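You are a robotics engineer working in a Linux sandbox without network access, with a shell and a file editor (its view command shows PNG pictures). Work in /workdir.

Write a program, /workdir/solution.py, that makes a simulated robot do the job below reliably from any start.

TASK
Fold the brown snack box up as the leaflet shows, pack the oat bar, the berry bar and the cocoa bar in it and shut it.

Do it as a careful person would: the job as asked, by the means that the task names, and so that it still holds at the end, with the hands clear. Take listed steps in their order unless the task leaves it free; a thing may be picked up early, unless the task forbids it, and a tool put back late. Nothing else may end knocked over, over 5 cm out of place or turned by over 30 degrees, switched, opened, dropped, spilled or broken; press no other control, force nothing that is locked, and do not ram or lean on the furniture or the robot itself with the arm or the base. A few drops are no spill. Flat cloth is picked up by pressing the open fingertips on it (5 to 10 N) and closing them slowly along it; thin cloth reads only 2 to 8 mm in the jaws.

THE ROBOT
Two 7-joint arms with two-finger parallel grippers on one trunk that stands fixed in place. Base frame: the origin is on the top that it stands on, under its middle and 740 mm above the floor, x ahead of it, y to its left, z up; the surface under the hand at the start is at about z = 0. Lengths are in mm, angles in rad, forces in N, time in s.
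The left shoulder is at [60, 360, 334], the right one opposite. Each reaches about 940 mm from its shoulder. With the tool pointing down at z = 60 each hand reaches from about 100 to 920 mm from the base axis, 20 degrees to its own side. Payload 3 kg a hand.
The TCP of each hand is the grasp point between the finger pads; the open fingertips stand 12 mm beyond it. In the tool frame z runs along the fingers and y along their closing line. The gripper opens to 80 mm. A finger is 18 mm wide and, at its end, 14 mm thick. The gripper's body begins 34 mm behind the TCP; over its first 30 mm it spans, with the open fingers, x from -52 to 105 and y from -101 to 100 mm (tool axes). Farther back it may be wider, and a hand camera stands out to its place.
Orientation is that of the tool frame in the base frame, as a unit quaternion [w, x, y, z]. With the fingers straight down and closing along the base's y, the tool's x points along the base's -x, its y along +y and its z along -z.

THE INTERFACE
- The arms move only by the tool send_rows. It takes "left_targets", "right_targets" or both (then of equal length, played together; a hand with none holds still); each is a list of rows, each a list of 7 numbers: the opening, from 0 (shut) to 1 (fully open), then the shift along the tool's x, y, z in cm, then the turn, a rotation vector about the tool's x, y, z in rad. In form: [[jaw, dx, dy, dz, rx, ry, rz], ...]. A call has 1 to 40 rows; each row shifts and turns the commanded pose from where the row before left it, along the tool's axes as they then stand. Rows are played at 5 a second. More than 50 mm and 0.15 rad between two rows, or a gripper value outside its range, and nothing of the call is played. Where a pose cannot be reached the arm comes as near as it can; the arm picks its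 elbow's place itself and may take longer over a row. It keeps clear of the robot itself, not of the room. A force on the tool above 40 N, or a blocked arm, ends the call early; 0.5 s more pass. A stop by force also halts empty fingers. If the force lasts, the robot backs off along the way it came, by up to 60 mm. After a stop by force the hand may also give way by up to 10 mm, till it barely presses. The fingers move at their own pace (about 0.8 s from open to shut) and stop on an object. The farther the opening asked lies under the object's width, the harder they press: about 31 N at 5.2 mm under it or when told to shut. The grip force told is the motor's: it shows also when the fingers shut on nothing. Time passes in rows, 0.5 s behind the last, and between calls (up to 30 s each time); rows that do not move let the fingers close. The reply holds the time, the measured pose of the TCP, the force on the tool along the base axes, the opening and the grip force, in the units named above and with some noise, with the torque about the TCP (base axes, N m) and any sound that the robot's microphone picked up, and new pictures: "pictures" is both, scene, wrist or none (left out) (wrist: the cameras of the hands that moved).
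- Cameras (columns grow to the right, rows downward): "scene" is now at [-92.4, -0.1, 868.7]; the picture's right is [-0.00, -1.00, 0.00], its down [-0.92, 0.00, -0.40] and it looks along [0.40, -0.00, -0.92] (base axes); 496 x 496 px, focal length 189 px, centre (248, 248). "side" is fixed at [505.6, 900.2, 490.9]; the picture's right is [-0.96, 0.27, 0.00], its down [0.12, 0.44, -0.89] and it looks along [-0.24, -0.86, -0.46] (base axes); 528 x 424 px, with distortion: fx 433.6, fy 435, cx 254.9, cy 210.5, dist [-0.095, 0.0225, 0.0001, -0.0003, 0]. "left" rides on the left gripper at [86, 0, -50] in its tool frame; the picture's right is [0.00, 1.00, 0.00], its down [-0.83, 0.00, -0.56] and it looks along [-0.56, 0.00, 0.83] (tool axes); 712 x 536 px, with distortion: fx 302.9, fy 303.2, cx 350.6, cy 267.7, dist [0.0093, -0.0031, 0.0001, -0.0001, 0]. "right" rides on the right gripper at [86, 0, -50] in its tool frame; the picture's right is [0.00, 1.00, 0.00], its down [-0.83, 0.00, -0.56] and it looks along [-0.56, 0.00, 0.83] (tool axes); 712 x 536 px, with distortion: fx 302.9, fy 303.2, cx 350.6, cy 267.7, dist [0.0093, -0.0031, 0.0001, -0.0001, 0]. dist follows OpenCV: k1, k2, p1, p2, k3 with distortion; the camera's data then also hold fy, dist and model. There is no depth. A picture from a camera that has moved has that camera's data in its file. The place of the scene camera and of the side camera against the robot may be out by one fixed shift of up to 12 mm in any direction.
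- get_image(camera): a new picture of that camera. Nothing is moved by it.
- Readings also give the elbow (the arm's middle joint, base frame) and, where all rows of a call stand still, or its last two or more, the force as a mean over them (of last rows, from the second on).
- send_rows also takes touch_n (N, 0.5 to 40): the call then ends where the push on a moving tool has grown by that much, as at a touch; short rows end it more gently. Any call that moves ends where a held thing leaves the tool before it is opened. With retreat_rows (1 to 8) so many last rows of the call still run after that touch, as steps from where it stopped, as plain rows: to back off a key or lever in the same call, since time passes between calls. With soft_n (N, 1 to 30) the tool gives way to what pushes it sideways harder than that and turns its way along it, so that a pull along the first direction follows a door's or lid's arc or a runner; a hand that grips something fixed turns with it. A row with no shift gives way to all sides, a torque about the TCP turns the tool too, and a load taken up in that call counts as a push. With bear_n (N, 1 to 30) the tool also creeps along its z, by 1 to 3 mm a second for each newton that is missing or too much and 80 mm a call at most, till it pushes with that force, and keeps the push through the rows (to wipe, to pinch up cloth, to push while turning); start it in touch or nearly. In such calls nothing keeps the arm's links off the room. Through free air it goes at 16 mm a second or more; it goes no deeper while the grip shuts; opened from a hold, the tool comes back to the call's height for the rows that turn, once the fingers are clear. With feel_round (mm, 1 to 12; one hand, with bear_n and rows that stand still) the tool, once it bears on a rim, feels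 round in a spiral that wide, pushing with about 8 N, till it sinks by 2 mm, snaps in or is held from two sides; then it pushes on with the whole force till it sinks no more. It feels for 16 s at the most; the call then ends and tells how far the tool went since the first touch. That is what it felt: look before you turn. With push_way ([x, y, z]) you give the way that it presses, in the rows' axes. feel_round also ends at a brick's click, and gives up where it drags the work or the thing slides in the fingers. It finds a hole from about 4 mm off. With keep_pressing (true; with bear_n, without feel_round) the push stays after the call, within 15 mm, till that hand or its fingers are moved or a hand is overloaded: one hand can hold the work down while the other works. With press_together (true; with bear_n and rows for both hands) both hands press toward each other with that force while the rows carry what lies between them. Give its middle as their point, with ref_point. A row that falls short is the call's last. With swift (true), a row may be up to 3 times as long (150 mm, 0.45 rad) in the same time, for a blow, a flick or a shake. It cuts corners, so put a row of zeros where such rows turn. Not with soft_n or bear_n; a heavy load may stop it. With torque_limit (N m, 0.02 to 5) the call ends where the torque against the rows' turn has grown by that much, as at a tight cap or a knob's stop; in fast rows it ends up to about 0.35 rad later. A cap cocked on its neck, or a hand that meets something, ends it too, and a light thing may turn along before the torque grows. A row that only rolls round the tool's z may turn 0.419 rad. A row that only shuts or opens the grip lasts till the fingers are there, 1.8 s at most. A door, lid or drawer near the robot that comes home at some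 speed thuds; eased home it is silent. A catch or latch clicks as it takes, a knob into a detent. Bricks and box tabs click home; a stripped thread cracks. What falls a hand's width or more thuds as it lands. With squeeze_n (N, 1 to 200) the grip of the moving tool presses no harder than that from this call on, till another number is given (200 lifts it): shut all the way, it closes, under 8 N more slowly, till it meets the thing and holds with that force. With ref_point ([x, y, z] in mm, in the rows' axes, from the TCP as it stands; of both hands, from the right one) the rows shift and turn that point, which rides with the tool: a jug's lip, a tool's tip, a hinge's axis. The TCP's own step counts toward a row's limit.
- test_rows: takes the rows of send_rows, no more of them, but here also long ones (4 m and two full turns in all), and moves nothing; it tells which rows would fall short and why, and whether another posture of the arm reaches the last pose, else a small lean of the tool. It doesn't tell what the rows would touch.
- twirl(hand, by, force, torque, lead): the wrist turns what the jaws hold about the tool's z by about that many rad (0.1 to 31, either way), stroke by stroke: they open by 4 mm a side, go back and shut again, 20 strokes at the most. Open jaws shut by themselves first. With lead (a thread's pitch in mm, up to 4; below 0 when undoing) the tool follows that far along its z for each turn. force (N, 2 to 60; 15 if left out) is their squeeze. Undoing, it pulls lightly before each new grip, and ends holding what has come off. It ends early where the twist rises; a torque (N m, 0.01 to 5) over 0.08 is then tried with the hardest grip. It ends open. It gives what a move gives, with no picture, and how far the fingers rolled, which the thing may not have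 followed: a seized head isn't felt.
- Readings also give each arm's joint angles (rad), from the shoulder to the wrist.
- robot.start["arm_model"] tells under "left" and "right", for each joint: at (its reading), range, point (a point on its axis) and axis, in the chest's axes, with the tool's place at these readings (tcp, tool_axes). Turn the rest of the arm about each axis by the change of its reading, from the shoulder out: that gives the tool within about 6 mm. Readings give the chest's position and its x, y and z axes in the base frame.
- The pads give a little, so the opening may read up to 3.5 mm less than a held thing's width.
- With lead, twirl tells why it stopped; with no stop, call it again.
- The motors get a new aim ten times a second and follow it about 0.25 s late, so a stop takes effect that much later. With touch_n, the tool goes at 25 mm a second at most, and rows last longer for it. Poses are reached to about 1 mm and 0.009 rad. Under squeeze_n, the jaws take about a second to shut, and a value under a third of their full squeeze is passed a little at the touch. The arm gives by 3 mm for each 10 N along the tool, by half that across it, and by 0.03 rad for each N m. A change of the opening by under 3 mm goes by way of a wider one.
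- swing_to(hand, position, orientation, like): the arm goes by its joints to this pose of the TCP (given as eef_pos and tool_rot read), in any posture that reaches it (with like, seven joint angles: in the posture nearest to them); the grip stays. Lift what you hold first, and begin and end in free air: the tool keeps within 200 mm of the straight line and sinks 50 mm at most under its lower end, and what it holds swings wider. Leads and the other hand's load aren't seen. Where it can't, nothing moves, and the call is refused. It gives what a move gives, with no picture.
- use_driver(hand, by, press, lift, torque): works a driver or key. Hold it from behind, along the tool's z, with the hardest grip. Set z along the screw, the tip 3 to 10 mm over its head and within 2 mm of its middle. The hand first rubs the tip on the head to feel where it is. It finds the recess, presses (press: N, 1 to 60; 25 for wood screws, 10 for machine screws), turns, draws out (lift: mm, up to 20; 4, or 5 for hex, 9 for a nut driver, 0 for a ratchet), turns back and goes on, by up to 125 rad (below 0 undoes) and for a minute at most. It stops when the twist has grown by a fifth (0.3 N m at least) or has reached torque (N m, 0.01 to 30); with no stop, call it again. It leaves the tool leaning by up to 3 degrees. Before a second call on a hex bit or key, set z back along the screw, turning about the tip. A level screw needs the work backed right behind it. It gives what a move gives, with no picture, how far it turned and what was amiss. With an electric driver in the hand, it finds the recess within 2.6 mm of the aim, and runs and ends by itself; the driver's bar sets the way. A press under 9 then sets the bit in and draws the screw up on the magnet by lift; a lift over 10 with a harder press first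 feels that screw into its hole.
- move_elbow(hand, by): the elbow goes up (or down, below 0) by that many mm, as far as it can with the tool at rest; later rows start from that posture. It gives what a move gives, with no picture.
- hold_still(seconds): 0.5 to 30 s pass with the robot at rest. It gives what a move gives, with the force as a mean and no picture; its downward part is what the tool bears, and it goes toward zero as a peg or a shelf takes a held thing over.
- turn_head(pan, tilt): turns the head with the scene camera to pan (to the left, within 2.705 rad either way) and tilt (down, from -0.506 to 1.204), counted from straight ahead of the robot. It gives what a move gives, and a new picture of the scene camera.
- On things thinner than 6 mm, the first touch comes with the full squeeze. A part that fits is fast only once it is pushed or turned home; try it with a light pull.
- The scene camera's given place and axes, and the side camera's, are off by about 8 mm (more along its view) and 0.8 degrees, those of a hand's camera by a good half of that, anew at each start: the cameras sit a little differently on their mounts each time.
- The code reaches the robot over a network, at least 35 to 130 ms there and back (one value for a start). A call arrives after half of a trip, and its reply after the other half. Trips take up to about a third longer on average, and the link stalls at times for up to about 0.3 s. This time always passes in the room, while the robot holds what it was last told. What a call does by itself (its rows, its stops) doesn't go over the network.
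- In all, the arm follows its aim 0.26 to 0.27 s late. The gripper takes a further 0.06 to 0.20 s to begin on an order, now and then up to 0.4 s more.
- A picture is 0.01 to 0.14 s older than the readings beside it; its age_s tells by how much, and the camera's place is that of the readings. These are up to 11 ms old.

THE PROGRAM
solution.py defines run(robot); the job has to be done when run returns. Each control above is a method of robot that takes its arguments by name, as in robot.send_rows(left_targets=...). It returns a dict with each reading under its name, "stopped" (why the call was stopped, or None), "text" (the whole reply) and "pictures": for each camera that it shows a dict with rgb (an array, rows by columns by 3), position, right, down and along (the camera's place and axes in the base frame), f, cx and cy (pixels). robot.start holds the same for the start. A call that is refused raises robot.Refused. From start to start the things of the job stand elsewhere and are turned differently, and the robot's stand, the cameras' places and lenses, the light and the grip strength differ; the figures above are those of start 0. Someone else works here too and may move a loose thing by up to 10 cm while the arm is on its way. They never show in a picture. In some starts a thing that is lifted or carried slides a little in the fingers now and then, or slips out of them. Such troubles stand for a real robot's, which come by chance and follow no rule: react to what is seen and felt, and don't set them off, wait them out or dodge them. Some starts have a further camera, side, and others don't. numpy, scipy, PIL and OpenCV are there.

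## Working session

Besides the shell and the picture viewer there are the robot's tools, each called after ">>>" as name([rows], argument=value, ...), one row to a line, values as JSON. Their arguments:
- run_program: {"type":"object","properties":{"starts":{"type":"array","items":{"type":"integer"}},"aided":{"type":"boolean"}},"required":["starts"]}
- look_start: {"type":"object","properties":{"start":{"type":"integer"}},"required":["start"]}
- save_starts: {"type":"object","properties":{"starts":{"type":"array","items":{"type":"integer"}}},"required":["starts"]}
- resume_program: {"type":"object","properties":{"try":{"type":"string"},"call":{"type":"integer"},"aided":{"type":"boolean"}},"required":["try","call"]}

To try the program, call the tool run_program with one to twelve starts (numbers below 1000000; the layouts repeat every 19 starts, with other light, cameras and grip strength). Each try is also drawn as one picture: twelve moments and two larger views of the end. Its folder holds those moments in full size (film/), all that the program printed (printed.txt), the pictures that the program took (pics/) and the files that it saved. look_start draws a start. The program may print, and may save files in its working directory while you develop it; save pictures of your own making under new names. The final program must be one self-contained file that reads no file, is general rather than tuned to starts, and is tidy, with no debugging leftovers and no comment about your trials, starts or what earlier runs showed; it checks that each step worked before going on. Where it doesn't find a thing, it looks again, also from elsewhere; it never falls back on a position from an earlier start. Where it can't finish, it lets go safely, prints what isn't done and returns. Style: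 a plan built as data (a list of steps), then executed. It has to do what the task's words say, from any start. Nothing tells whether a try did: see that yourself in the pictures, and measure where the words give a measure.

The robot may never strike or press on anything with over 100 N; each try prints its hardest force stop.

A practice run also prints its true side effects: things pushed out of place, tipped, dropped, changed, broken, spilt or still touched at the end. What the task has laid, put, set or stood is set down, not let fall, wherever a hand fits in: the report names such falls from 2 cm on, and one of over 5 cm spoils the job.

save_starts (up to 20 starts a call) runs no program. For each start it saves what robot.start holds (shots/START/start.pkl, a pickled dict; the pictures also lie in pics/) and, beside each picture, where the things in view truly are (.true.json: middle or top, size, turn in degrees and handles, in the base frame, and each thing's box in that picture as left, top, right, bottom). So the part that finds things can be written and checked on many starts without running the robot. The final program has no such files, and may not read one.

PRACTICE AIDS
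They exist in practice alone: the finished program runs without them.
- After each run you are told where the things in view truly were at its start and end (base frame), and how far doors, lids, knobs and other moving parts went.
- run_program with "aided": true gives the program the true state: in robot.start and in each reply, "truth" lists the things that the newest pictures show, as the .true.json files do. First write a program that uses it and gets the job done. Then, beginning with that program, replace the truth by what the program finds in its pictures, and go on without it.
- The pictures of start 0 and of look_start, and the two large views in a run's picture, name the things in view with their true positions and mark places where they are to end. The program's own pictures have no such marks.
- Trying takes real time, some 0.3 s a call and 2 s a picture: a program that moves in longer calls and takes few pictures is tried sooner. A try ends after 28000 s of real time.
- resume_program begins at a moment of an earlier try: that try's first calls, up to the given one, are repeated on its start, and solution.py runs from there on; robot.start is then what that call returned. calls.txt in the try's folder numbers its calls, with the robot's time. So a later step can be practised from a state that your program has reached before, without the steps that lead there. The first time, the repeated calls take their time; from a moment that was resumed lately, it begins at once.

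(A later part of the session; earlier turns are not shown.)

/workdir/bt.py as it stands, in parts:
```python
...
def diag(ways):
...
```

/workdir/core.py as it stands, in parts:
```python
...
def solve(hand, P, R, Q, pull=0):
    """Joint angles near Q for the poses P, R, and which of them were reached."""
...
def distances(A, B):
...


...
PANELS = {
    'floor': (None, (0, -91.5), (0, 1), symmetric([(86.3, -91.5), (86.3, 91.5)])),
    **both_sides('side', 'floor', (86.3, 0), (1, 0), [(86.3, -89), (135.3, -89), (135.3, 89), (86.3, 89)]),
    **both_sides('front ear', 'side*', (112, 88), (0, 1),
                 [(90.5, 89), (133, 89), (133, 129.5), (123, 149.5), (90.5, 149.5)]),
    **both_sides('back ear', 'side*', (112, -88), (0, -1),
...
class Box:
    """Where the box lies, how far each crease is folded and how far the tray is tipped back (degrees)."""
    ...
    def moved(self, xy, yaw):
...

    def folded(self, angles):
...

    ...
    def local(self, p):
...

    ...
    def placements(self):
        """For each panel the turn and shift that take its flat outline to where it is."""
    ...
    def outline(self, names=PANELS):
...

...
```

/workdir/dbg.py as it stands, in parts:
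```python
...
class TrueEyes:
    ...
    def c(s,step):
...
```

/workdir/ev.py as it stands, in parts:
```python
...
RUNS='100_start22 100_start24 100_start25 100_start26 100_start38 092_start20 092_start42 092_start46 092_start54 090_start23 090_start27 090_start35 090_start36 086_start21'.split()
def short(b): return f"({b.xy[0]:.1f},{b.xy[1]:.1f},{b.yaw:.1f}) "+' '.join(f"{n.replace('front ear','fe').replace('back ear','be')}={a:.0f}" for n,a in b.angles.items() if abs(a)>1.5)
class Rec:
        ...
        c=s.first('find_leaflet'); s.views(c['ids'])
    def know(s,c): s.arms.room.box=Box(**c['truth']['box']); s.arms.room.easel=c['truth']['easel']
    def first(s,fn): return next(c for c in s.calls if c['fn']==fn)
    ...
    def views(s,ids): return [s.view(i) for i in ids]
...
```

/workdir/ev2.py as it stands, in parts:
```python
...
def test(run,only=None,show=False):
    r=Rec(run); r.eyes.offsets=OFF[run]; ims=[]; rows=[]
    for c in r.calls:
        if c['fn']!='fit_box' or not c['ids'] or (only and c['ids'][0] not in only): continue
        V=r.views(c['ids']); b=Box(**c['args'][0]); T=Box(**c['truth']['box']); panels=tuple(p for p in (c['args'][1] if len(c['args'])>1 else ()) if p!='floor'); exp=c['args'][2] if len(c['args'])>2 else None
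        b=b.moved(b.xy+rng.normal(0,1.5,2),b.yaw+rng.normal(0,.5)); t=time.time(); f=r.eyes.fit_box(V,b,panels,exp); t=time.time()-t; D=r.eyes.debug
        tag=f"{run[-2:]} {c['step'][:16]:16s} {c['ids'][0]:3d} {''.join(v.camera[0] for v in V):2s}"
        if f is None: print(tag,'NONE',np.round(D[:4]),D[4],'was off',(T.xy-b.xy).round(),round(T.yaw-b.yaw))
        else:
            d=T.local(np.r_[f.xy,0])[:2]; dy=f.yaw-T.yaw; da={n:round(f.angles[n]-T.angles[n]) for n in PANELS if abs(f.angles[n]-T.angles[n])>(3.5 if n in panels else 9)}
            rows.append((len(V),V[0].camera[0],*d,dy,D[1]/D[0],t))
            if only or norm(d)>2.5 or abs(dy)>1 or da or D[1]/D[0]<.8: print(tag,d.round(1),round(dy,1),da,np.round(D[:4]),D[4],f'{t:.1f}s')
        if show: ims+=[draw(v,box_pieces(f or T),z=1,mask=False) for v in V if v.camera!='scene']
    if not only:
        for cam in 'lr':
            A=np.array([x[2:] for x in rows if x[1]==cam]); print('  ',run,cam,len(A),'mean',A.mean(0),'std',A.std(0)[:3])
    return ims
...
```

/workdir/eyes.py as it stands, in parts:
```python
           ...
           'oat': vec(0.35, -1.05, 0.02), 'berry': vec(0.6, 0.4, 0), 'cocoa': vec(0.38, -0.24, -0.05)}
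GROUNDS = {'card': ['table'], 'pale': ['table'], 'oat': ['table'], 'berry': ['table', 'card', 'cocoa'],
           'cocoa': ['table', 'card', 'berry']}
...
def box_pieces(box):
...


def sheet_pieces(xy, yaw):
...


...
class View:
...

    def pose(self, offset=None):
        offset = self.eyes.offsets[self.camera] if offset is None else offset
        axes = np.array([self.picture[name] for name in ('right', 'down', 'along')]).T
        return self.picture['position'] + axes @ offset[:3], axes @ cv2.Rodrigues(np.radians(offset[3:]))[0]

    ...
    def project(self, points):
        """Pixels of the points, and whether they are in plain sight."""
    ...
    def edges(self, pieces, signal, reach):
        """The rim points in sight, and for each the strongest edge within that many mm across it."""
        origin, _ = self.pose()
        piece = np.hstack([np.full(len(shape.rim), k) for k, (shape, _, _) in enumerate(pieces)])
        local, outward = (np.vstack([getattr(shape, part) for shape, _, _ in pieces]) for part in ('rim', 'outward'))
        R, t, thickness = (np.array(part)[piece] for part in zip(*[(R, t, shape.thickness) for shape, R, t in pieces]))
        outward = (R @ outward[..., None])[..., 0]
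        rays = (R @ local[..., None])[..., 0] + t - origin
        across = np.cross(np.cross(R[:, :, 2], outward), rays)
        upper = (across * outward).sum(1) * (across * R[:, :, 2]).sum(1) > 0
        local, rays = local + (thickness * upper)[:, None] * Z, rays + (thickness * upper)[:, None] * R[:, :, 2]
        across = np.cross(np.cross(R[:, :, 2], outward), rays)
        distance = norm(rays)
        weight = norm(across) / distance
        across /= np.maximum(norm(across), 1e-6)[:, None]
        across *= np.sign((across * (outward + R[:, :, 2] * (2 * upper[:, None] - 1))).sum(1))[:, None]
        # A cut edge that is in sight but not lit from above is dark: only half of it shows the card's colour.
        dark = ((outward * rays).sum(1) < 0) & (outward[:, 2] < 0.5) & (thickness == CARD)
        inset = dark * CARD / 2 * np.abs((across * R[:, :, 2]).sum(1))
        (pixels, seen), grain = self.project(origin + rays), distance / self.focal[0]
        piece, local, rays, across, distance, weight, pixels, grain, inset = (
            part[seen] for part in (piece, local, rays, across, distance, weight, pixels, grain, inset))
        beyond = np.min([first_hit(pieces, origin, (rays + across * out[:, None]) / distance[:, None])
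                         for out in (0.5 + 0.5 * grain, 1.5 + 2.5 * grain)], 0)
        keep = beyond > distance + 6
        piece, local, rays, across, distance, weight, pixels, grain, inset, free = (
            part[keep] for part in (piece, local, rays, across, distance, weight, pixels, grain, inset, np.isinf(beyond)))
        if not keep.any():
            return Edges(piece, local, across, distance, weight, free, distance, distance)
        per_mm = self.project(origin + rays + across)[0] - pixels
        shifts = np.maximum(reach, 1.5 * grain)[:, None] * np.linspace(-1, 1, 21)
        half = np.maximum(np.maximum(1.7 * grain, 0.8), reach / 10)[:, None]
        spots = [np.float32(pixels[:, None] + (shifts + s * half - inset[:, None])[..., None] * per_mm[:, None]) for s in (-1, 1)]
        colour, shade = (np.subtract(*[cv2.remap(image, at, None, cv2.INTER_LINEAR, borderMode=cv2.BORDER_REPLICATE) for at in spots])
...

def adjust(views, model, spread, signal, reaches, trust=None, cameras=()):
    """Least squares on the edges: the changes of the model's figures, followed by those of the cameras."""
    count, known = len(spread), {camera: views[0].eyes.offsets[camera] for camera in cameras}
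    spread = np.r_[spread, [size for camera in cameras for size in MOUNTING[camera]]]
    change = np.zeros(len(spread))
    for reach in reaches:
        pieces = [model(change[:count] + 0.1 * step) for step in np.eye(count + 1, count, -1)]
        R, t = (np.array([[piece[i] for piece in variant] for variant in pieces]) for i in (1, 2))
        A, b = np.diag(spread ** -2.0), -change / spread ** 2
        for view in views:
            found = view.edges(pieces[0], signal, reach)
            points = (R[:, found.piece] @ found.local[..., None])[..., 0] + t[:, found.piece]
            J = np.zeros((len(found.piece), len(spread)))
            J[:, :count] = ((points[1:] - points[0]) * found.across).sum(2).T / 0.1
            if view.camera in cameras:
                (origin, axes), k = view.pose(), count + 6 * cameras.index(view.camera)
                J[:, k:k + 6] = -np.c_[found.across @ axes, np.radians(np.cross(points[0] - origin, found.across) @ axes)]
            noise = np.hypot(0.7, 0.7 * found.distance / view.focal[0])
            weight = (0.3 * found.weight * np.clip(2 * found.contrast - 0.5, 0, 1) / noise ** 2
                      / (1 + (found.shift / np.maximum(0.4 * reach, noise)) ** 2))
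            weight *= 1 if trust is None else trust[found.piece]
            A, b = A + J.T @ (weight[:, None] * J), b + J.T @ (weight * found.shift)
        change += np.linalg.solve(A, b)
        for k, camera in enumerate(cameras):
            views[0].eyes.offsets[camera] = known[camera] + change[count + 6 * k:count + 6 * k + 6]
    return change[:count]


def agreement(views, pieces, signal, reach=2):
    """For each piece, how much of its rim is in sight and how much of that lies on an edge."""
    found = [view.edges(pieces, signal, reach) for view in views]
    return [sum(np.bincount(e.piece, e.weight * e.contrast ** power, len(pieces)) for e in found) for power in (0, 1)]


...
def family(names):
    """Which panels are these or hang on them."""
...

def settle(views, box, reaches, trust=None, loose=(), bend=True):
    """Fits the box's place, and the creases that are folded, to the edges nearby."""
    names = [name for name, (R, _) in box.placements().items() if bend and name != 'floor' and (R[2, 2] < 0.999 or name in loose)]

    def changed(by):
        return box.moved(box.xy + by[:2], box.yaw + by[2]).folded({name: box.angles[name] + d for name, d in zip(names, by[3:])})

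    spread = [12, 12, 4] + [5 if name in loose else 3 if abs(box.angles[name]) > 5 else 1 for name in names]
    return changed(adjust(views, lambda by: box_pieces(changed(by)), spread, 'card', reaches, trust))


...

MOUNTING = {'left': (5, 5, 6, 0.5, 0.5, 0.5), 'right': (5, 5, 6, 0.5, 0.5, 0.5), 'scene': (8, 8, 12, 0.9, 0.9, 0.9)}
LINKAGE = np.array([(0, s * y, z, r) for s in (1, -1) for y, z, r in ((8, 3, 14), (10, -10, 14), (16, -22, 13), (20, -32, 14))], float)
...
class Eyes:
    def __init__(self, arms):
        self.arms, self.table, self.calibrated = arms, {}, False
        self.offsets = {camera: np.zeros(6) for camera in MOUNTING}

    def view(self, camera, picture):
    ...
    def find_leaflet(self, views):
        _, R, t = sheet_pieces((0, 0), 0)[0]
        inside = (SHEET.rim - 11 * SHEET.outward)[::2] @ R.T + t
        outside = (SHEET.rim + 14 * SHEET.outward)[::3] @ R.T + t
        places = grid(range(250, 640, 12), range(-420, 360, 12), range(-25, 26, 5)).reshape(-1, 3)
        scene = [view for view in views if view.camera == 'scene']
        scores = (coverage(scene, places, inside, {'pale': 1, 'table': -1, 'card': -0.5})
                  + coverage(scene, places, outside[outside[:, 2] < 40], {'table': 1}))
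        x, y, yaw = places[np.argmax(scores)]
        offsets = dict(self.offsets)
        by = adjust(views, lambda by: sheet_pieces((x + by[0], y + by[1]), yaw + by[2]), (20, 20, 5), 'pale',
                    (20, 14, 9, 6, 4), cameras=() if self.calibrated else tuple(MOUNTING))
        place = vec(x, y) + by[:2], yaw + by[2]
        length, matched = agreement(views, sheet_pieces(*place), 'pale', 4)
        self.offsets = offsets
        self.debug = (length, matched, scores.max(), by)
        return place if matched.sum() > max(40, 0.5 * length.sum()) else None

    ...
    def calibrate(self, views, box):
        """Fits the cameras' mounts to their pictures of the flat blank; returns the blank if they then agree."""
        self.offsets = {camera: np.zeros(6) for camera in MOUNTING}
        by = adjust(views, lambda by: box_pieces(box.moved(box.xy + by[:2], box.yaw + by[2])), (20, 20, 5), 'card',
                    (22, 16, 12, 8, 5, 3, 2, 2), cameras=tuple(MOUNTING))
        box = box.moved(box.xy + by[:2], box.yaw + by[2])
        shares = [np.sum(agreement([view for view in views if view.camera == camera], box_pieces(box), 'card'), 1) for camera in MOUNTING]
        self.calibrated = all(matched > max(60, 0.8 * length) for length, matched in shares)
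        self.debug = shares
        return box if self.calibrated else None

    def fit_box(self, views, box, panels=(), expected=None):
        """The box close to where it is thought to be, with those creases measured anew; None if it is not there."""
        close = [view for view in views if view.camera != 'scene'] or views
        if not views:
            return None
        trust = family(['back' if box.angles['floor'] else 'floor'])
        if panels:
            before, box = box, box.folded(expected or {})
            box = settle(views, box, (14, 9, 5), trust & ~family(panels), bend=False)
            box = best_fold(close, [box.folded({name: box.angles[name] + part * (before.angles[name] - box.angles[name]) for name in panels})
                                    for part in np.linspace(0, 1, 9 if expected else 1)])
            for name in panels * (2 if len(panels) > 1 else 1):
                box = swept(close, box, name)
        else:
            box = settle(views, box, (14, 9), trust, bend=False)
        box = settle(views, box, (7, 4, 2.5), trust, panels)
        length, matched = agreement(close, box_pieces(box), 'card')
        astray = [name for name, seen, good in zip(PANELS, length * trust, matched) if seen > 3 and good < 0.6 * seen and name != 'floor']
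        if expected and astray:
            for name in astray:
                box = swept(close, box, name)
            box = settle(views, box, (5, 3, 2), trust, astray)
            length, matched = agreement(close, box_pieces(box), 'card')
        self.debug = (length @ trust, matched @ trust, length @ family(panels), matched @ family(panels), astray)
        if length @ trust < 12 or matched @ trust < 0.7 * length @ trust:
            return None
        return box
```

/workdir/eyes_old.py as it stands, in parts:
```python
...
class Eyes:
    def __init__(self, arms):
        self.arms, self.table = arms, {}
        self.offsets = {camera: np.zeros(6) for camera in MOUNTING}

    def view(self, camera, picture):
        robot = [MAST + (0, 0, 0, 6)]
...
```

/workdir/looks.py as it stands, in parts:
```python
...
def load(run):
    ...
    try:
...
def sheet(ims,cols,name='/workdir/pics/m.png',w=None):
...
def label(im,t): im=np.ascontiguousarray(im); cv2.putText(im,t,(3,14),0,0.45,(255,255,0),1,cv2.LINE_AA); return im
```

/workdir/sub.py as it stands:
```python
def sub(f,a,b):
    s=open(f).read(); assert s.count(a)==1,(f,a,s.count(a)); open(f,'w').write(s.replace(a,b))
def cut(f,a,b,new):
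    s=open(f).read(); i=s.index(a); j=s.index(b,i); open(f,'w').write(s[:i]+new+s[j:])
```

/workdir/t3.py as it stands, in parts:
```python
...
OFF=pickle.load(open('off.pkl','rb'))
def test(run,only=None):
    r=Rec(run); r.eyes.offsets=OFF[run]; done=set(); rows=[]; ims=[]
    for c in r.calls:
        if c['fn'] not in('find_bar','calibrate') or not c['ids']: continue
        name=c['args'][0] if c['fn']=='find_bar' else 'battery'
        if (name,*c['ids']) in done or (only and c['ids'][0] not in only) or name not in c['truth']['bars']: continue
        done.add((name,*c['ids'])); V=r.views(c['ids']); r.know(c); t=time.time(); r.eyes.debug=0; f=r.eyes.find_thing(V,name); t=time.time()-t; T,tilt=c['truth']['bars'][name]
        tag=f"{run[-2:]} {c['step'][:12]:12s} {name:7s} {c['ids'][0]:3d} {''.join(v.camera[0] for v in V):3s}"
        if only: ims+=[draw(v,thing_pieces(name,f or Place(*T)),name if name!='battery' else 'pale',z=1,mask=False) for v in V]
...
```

View /workdir/pics/m.png

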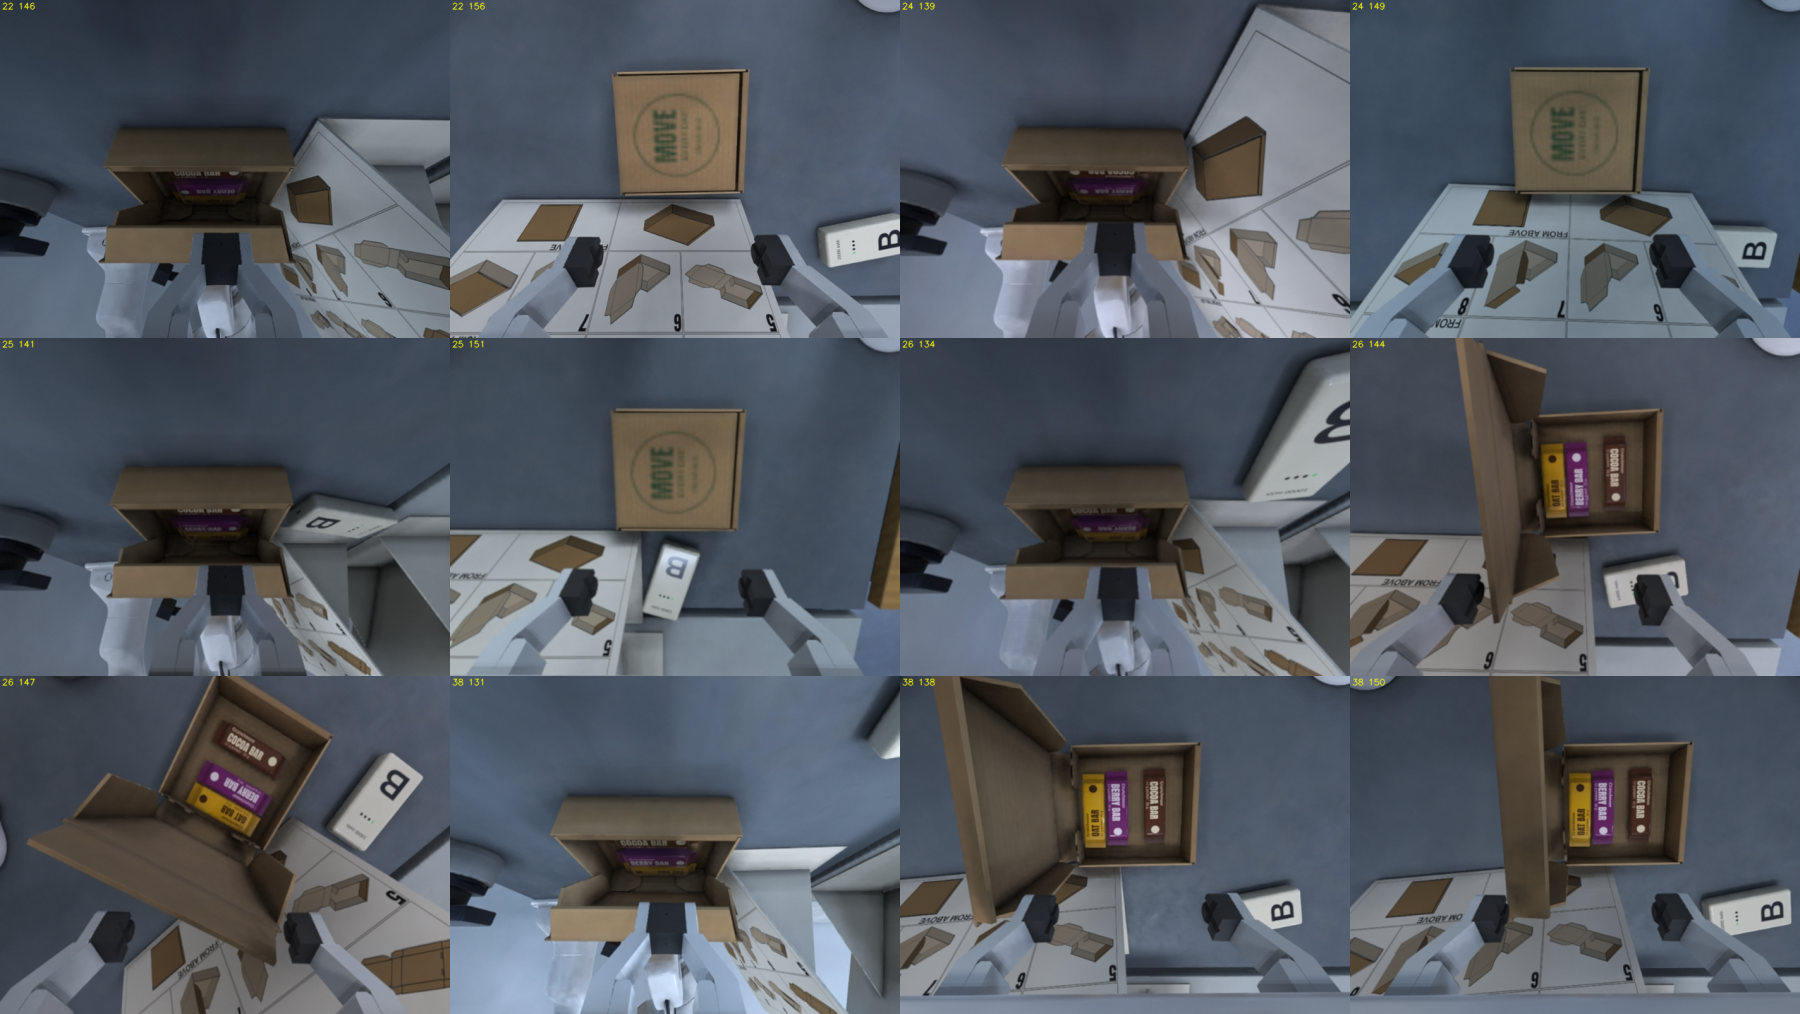

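```bash
cd /workdir && export OMP_NUM_THREADS=1 && python3 - <<'E'
from sub import *
f='eyes.py'
sub(f,"GROUNDS = {'card': ['table'],","GROUNDS = {'card': ['table', 'wood'],")
cut(f,"def adjust(","def agreement(",'''def adjust(views, model, spread, signal, reaches, trust=None):
    """Least squares on the edges: the changes of the model's figures. The cameras give a little too."""
    eyes, count, cameras = views[0].eyes, len(spread), list(MOUNTING)
    spread = np.r_[spread, eyes.slack * np.ravel(list(MOUNTING.values()))]
    change, eyes.offsets = np.zeros(len(spread)), dict(eyes.mounts)
    for reach in reaches:
        pieces = [model(change[:count] + 0.1 * step) for step in np.eye(count + 1, count, -1)]
        R, t = (np.array([[piece[i] for piece in variant] for variant in pieces]) for i in (1, 2))
        A, b = np.diag(spread ** -2.0), -change / spread ** 2
        for view in views:
            found = view.edges(pieces[0], signal, reach)
            points = (R[:, found.piece] @ found.local[..., None])[..., 0] + t[:, found.piece]
            (origin, axes), k = view.pose(), count + 6 * cameras.index(view.camera)
            J = np.zeros((len(found.piece), len(spread)))
            J[:, :count] = ((points[1:] - points[0]) * found.across).sum(2).T / 0.1
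            J[:, k:k + 6] = -np.c_[found.across @ axes, np.radians(np.cross(points[0] - origin, found.across) @ axes)]
            noise = np.hypot(0.7, 0.7 * found.distance / view.focal[0])
            weight = (0.3 * found.weight * np.clip(2 * found.contrast - 0.5, 0, 1) / noise ** 2
                      / (1 + (found.shift / np.maximum(0.4 * reach, noise)) ** 2))
            weight *= 1 if trust is None else trust[found.piece]
            A, b = A + J.T @ (weight[:, None] * J), b + J.T @ (weight * found.shift)
        change += np.linalg.solve(A, b)
        eyes.offsets = {camera: eyes.mounts[camera] + by for camera, by in zip(cameras, change[count:].reshape(-1, 6))}
    return change[:count]


''')
sub(f,'''    def pose(self, offset=None):
        offset = self.eyes.offsets[self.camera] if offset is None else offset
''','''    def pose(self):
        offset = self.eyes.offsets[self.camera]
''')
sub(f,'''        self.arms, self.table, self.calibrated = arms, {}, False
        self.offsets = {camera: np.zeros(6) for camera in MOUNTING}
''','''        self.arms, self.table = arms, {}
        self.mounts, self.slack = dict.fromkeys(MOUNTING, np.zeros(6)), 1
        self.offsets = dict(self.mounts)
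''')
sub(f,'''        offsets = dict(self.offsets)
        by = adjust(views, lambda by: sheet_pieces((x + by[0], y + by[1]), yaw + by[2]), (20, 20, 5), 'pale',
                    (20, 14, 9, 6, 4), cameras=() if self.calibrated else tuple(MOUNTING))
''','''        by = adjust(views, lambda by: sheet_pieces((x + by[0], y + by[1]), yaw + by[2]), (20, 20, 5), 'pale', (20, 14, 9, 6, 4))
''')
sub(f,"        self.offsets = offsets\n","")
cut(f,"        self.offsets = {camera: np.zeros(6) for camera in MOUNTING}\n        by = adjust","    def fit_box(",'''        by = adjust(views, lambda by: box_pieces(box.moved(box.xy + by[:2], box.yaw + by[2])), (20, 20, 5), 'card',
                    (22, 16, 12, 8, 5, 3, 2, 2))
        box = box.moved(box.xy + by[:2], box.yaw + by[2])
        for camera in MOUNTING:
            length, matched = agreement([view for view in views if view.camera == camera], box_pieces(box), 'card')
            if np.sum(matched) < max(60, 0.8 * np.sum(length)):
                return None
        self.mounts, self.slack = dict(self.offsets), 0.2
        return box

''')
# creases
sub(f,'''        rays = (R @ local[..., None])[..., 0] + t - origin
''','''        rays = rims = (R @ local[..., None])[..., 0] + t - origin
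''')
sub(f,'''        keep = beyond > distance + 6
''','''        # An edge in front of more card tells nothing where a crease lies right behind it.
        keep, backed = beyond > distance + 6, np.isfinite(beyond)
        backed &= keep
        keep[backed] = distances(rays[backed] * (beyond / distance)[backed, None], rims).min(1) > 7
''')
cut(f,"def settle(","MOUNTING =",'''def settle(views, box, reaches, trust=None, loose=(), bend=True, within=12):
    """Fits the box's place, and the creases that are folded, to the edges nearby."""
    names = [name for name, (R, _) in box.placements().items() if bend and name != 'floor' and (R[2, 2] < 0.999 or name in loose)]

    def changed(by):
        return box.moved(box.xy + by[:2], box.yaw + by[2]).folded({name: box.angles[name] + d for name, d in zip(names, by[3:])})

    spread = [within, within, within / 3] + [5 if name in loose else 2 if abs(box.angles[name]) > 5 else 1 for name in names]
    return changed(adjust(views, lambda by: box_pieces(changed(by)), spread, 'card', reaches, trust))


def best_fold(views, boxes):
    def score(box):
        length, matched = agreement(views, box_pieces(box), 'card', 3.5)
        return (matched - 0.55 * length).sum() - 0.02 * sum(abs(box.angles[name] - boxes[0].angles[name]) for name in PANELS)

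    return max(boxes, key=score)


def swept(views, box, name, child=None):
    """Tries all angles for one crease; a child crease takes up the change."""
    angles = np.arange(-55 if 'ear' in name else -5, 125, 2 if name in ('back', 'lid') else 4 if name == 'front' else 6)
    folds = [{name: angle, **({child: box.angles[child] + box.angles[name] - angle} if child else {})} for angle in angles]
    return best_fold(views, [box] + [box.folded(fold) for fold in folds if -6 < fold.get(child, 0) < 125])


''')
s=open(f).read(); s=s[:s.index("    def fit_box(")]+'''    def fit_box(self, views, box, panels=(), expected=None):
        """The box close to where it is thought to be, with those creases measured anew; None if it is not there."""
        if not views:
            return None
        close = [view for view in views if view.camera != 'scene'] or views
        trust = family(['back' if box.angles['floor'] else 'floor'])
        before, box, fits = box, box.folded(expected or {}), []
        for reaches, within, bonus in (((14, 9, 5, 3), 12, 1), ((4, 3), 1.5, 1.04)):
            fit = settle(views, box, reaches, trust & ~family(panels), bend=False, within=within)
            fits.append((bonus * agreement(views, box_pieces(fit), 'card')[1] @ (trust & ~family(panels)), within, fit, self.offsets))
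        _, within, box, self.offsets = max(fits)
        box = best_fold(close, [box.folded({name: box.angles[name] + part * (before.angles[name] - box.angles[name]) for name in panels})
                                for part in np.linspace(0, 1, 9 if expected else 1)])
        sweeps = [(name,) for name in panels] + [(PANELS[name][0], name) for name in panels if PANELS[name][0] in panels]
        for names in sweeps + sweeps[:len(panels)] * (len(panels) > 1):
            box = swept(close, box, *names)
        for _ in range(2):
            box = settle(views, box, (6, 4, 2.5), trust, panels, within=within / 2)
            length, matched = agreement(close, box_pieces(box), 'card')
            astray = [name for name, seen, good in zip(PANELS, length * trust, matched) if seen > 3 and good < 0.5 * seen]
            astray = [name for name in astray if 'ear' in name or (expected and name != 'floor')]
            if not astray:
                break
            for name in astray:
                box = swept(close, box, name)
        self.debug = (length @ trust, matched @ trust, length @ family(panels), matched @ family(panels), astray)
        return box if matched @ trust > max(10, 0.7 * length @ trust) else None
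'''
open(f,'w').write(s)
sub('ev.py',"    def know(","    def cal(s): s.eyes.mounts=pickle.load(open('off.pkl','rb'))[s.run]; s.eyes.offsets=dict(s.eyes.mounts); s.eyes.slack=.2\n    def know(")
sub('ev2.py',"r.eyes.offsets=OFF[run];","r.cal();")
sub('t3.py',"r.eyes.offsets=OFF[run];","r.cal();")
sub('ev2.py',"rng.normal(0,1.5,2),b.yaw+rng.normal(0,.5))","rng.normal(0,1,2),b.yaw+rng.normal(0,.3))")
sub('ev2.py',"exp=c['args'][2] if len(c['args'])>2 else None","exp=c['args'][2] if len(c['args'])>2 else None\n        if panels==('back','lid','flap'): panels=('lid','flap'); b=b.folded({'back':90,'lid':62})")
sub('ev2.py',"(3.5 if n in panels else 9)}","(3.5 if n in panels else 9) and n not in('top','inner') and not(n=='flap' and T.angles['lid']>85)}; k=sum(f.angles[n]-T.angles[n] for n in('front','top','inner')); da.update({'chain':round(k)} if abs(k)>12 else {})")
E
(python3 ev2.py 100_start22 100_start24 100_start25 > o0 2>&1 & python3 ev2.py 100_start26 100_start38 > o1 2>&1; wait); cat o0 o1 | sed "s/front ear/fe/g; s/back ear/be/g; s/'//g" | cut -c1-170
```

```text
22 9 fold_ear front  54 rs [0.9 1.1] 0.4 {fe+: 5} [128. 128.   2.   2.] [] 0.9s
22 10 fold_ear back  57 l  [-2.  -1.7] 0.6 {} [92. 90.  0.  0.] [] 0.7s
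22 12 raise_front    67 l  [ 3.6 -1.8] -0.2 {} [62. 60.  0.  0.] [] 0.2s
22 13 roll_over      88 ls [ 0.8 -0.9] 0.3 {chain: 14} [190. 190.  57.  57.] [] 3.5s
   100_start22 l 43 mean [-0.01  0.01  0.19  0.99  0.85] std [1.   0.86 0.19]
   100_start22 r 13 mean [ 0.9  -0.19  0.22  0.99  0.8 ] std [0.7  0.89 0.09]
24 8 fold_ear front  47 ls [-0.4 -0.9] 0.0 {fe-: 6} [137. 137.   4.   4.] [] 0.9s
24 8 fold_ear front  53 ls [-1.  -0.8] -0.1 {fe-: 11} [144. 144.   5.   5.] [] 0.8s
24 9 fold_ear front  57 rs [0.2 1.5] 0.1 {fe+: 9} [131. 131.   6.   5.] [] 0.7s
24 10 fold_ear back  60 l  [-2.6 -0.6] 0.3 {} [90. 87.  0.  0.] [] 0.6s
24 10 fold_ear back  63 rs [-0.2 -0. ] 0.0 {be+: 4} [244. 244.   2.   2.] [] 1.0s
24 13 roll_over      87 ls [-0.2 -1.2] -0.1 {chain: 13} [216. 216.  87.  87.] [] 3.0s
24 17 fold_on_lid w 113 ls [-1.4 -0.7] -0.1 {wing-: 7} [224. 220.  26.  26.] [] 0.9s
24 21 shut          139 lr [-0.4 -0.2] -0.2 {flap: 7} [226. 222.  81.  78.] [] 6.8s
   100_start24 l 48 mean [-0.33 -0.15 -0.05  0.99  0.7 ] std [0.8  0.71 0.18]
   100_start24 r 12 mean [0.09 0.24 0.1  0.99 0.79] std [0.58 0.72 0.07]
25 9 fold_ear front  50 r  [ 4.2 -0.2] 0.4 {} [57. 57.  0.  0.] [] 0.2s
25 9 fold_ear front  53 rs [-0.9  0.2] -0.1 {fe+: 9} [191. 190.   5.   4.] [] 0.9s
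25 12 raise_front    66 l  [ 4.2 -0.4] -0.3 {} [68. 67.  0.  0.] [] 0.2s
25 13 roll_over      83 ls [ 0.6 -1.5] 0.2 {fe-: -12, front: -4, chain: -160} [212. 202.  87.  79.] [] 3.0s
25 17 fold_on_lid w 115 ls [-2.8  0.4] -0.2 {wing-: 4} [226. 224.  26.  26.] [] 0.8s
   100_start25 l 53 mean [-0.04  0.29  0.1   0.99  0.67] std [0.98 0.72 0.17]
   100_start25 r 8 mean [0.8  0.05 0.05 1.   1.01] std [1.42 0.31 0.16]
26 8 fold_ear front  43 ls [-0.1  0.3] -0.1 {fe-: 11} [199. 198.   6.   5.] [] 0.8s
26 9 fold_ear front  47 rs [1.1 1.4] 0.2 {fe+: 11} [132. 131.   6.   5.] [] 0.8s
26 10 fold_ear back  50 l  [-4.8  0.2] 0.8 {} [87. 86.  0.  0.] [] 0.7s
26 12 raise_front    60 l  [ 3.5 -2.1] -0.5 {} [59. 59.  0.  0.] [] 0.3s
26 13 roll_over      77 ls [-1.1 -0.5] 0.0 {chain: -159} [222. 213. 102.  93.] [] 3.4s
26 16 fold_on_lid w  96 rs [ 2.9 -0.1] 0.8 {wing+: 6} [196. 195.  27.  27.] [] 1.0s
26 17 fold_on_lid w 106 lr [0.5 0.7] 0.1 {wing+: 11} [56. 55.  0.  0.] [] 0.3s
26 21 shut          144 rs [  0.2 -25.5] 0.2 {flap: 61, wing-: -13} [183. 143.  73.  58.] [] 5.0s
26 21 shut          146 r  NONE [89. 27.  0.  0.] [] was off [ -2. -21.] 13
26 21 shut          147 rs [ 0.1 -0. ] -0.1 {back: -4, lid: 5} [166. 157.  59.  53.] [] 4.4s
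26 21 shut          167 rs [ -2.1 -20.3] -2.0 {back: 27, lid: -26} [104.  89. 104.  89.] [] 4.6s
   100_start26 l 52 mean [ 0.09 -0.1  -0.08  0.98  0.71] std [1.   0.78 0.24]
   100_start26 r 15 mean [ 0.54 -3.34 -0.14  0.96  1.92] std [1.06 7.77 0.56]
38 6 fold_side side  29 rs [3.  0.9] -0.1 {} [149. 148.  46.  46.] [] 0.7s
38 8 fold_ear front  39 ls [ 0.8 -0.8] -0.1 {fe-: 8} [196. 195.   4.   4.] [] 0.8s
38 9 fold_ear front  43 rs [-0.3  0.8] 0.4 {fe+: 5} [126. 126.   3.   3.] [] 0.7s
38 10 fold_ear back  46 r  [-1.7  3. ] -0.1 {} [108.  86.   0.   0.] [] 0.6s
38 10 fold_ear back  49 rs [ 0.9 -0.1] -0.0 {be+: 5} [249. 249.   2.   2.] [] 0.9s
38 11 fold_ear back  53 rs [0. 0.] 0.2 {be-: 9} [214. 213.   3.   3.] [] 0.9s
38 12 raise_front    56 l  [ 3.3 -2. ] -0.6 {} [59. 59.  0.  0.] [] 0.2s
38 12 raise_front    63 ls [-1.1 -0.2] 0.1 {front: -4} [184. 184.  43.  43.] [] 3.1s
38 13 roll_over      77 ls [ 0.1 -0.9] -0.1 {chain: -159} [222. 213. 102.  93.] [] 3.0s
38 16 fold_on_lid w  92 l  [-2.3 -1.5] -0.3 {} [54. 53.  0.  0.] [] 0.2s
38 16 fold_on_lid w  94 lr [-0.7  2.4] 0.1 {} [77. 77.  0.  0.] [] 0.3s
38 18 pack oat      106 r  [2.8 1.5] -0.2 {} [75. 65.  0.  0.] [] 0.2s
38 21 shut          138 rs [0.1 0.3] -0.0 {back: -46, lid: 42, wing-: 12} [226. 195.  98.  72.] [wing+, wing-] 6.5s
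38 21 shut          157 rs [0.7 0.9] -0.1 {lid: 4} [190. 182.  72.  68.] [] 4.9s
38 21 shut          164 rs [1.3 1.3] -0.1 {back: -4, lid: 5} [190. 182.  72.  68.] [] 4.7s
38 21 shut          171 rs [0.3 2.4] -0.1 {back: -4, lid: 4} [195. 187.  77.  73.] [] 4.6s
   100_start38 l 51 mean [-0.24  0.06 -0.04  0.97  0.72] std [0.78 0.9  0.2 ]
   100_start38 r 16 mean [0.38 0.88 0.04 0.94 1.95] std [1.23 0.87 0.19]
```

```bash
cd /workdir && export OMP_NUM_THREADS=1 && cat > t.py <<'E'
from ev import *
ims=[]
for run,ids in (('100_start24',[53,57]),('100_start26',[43,47]),('100_start38',[53,39]),('100_start25',[47,53])):
    r=Rec(run); r.cal()
    for c in r.calls:
        if c['fn']=='fit_box' and c['ids'] and c['ids'][0] in ids:
            T=Box(**c['truth']['box']); n=c['args'][1][0]; v=r.view(c['ids'][0]); O=T.outline([n]); px=v.project(O)[0]; m=px.mean(0); z=4.5
            M=np.float32([[z,0,220-z*m[0]],[0,z,220-z*m[1]]]); im=cv2.warpAffine(v.picture['rgb'],M,(440,440),flags=cv2.INTER_CUBIC); im=np.uint8(np.clip(im*1.5,0,255))
            for q in px: cv2.circle(im,tuple(np.int32(q*z+M[:,2])),2,(0,255,0),-1)
            ims.append(label(im,f'{run[-2:]} {v.id} {n} {T.angles[n]:.0f}'))
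sheet(ims,4,w=440)
E
python3 t.py
```

```text
(no output)
```

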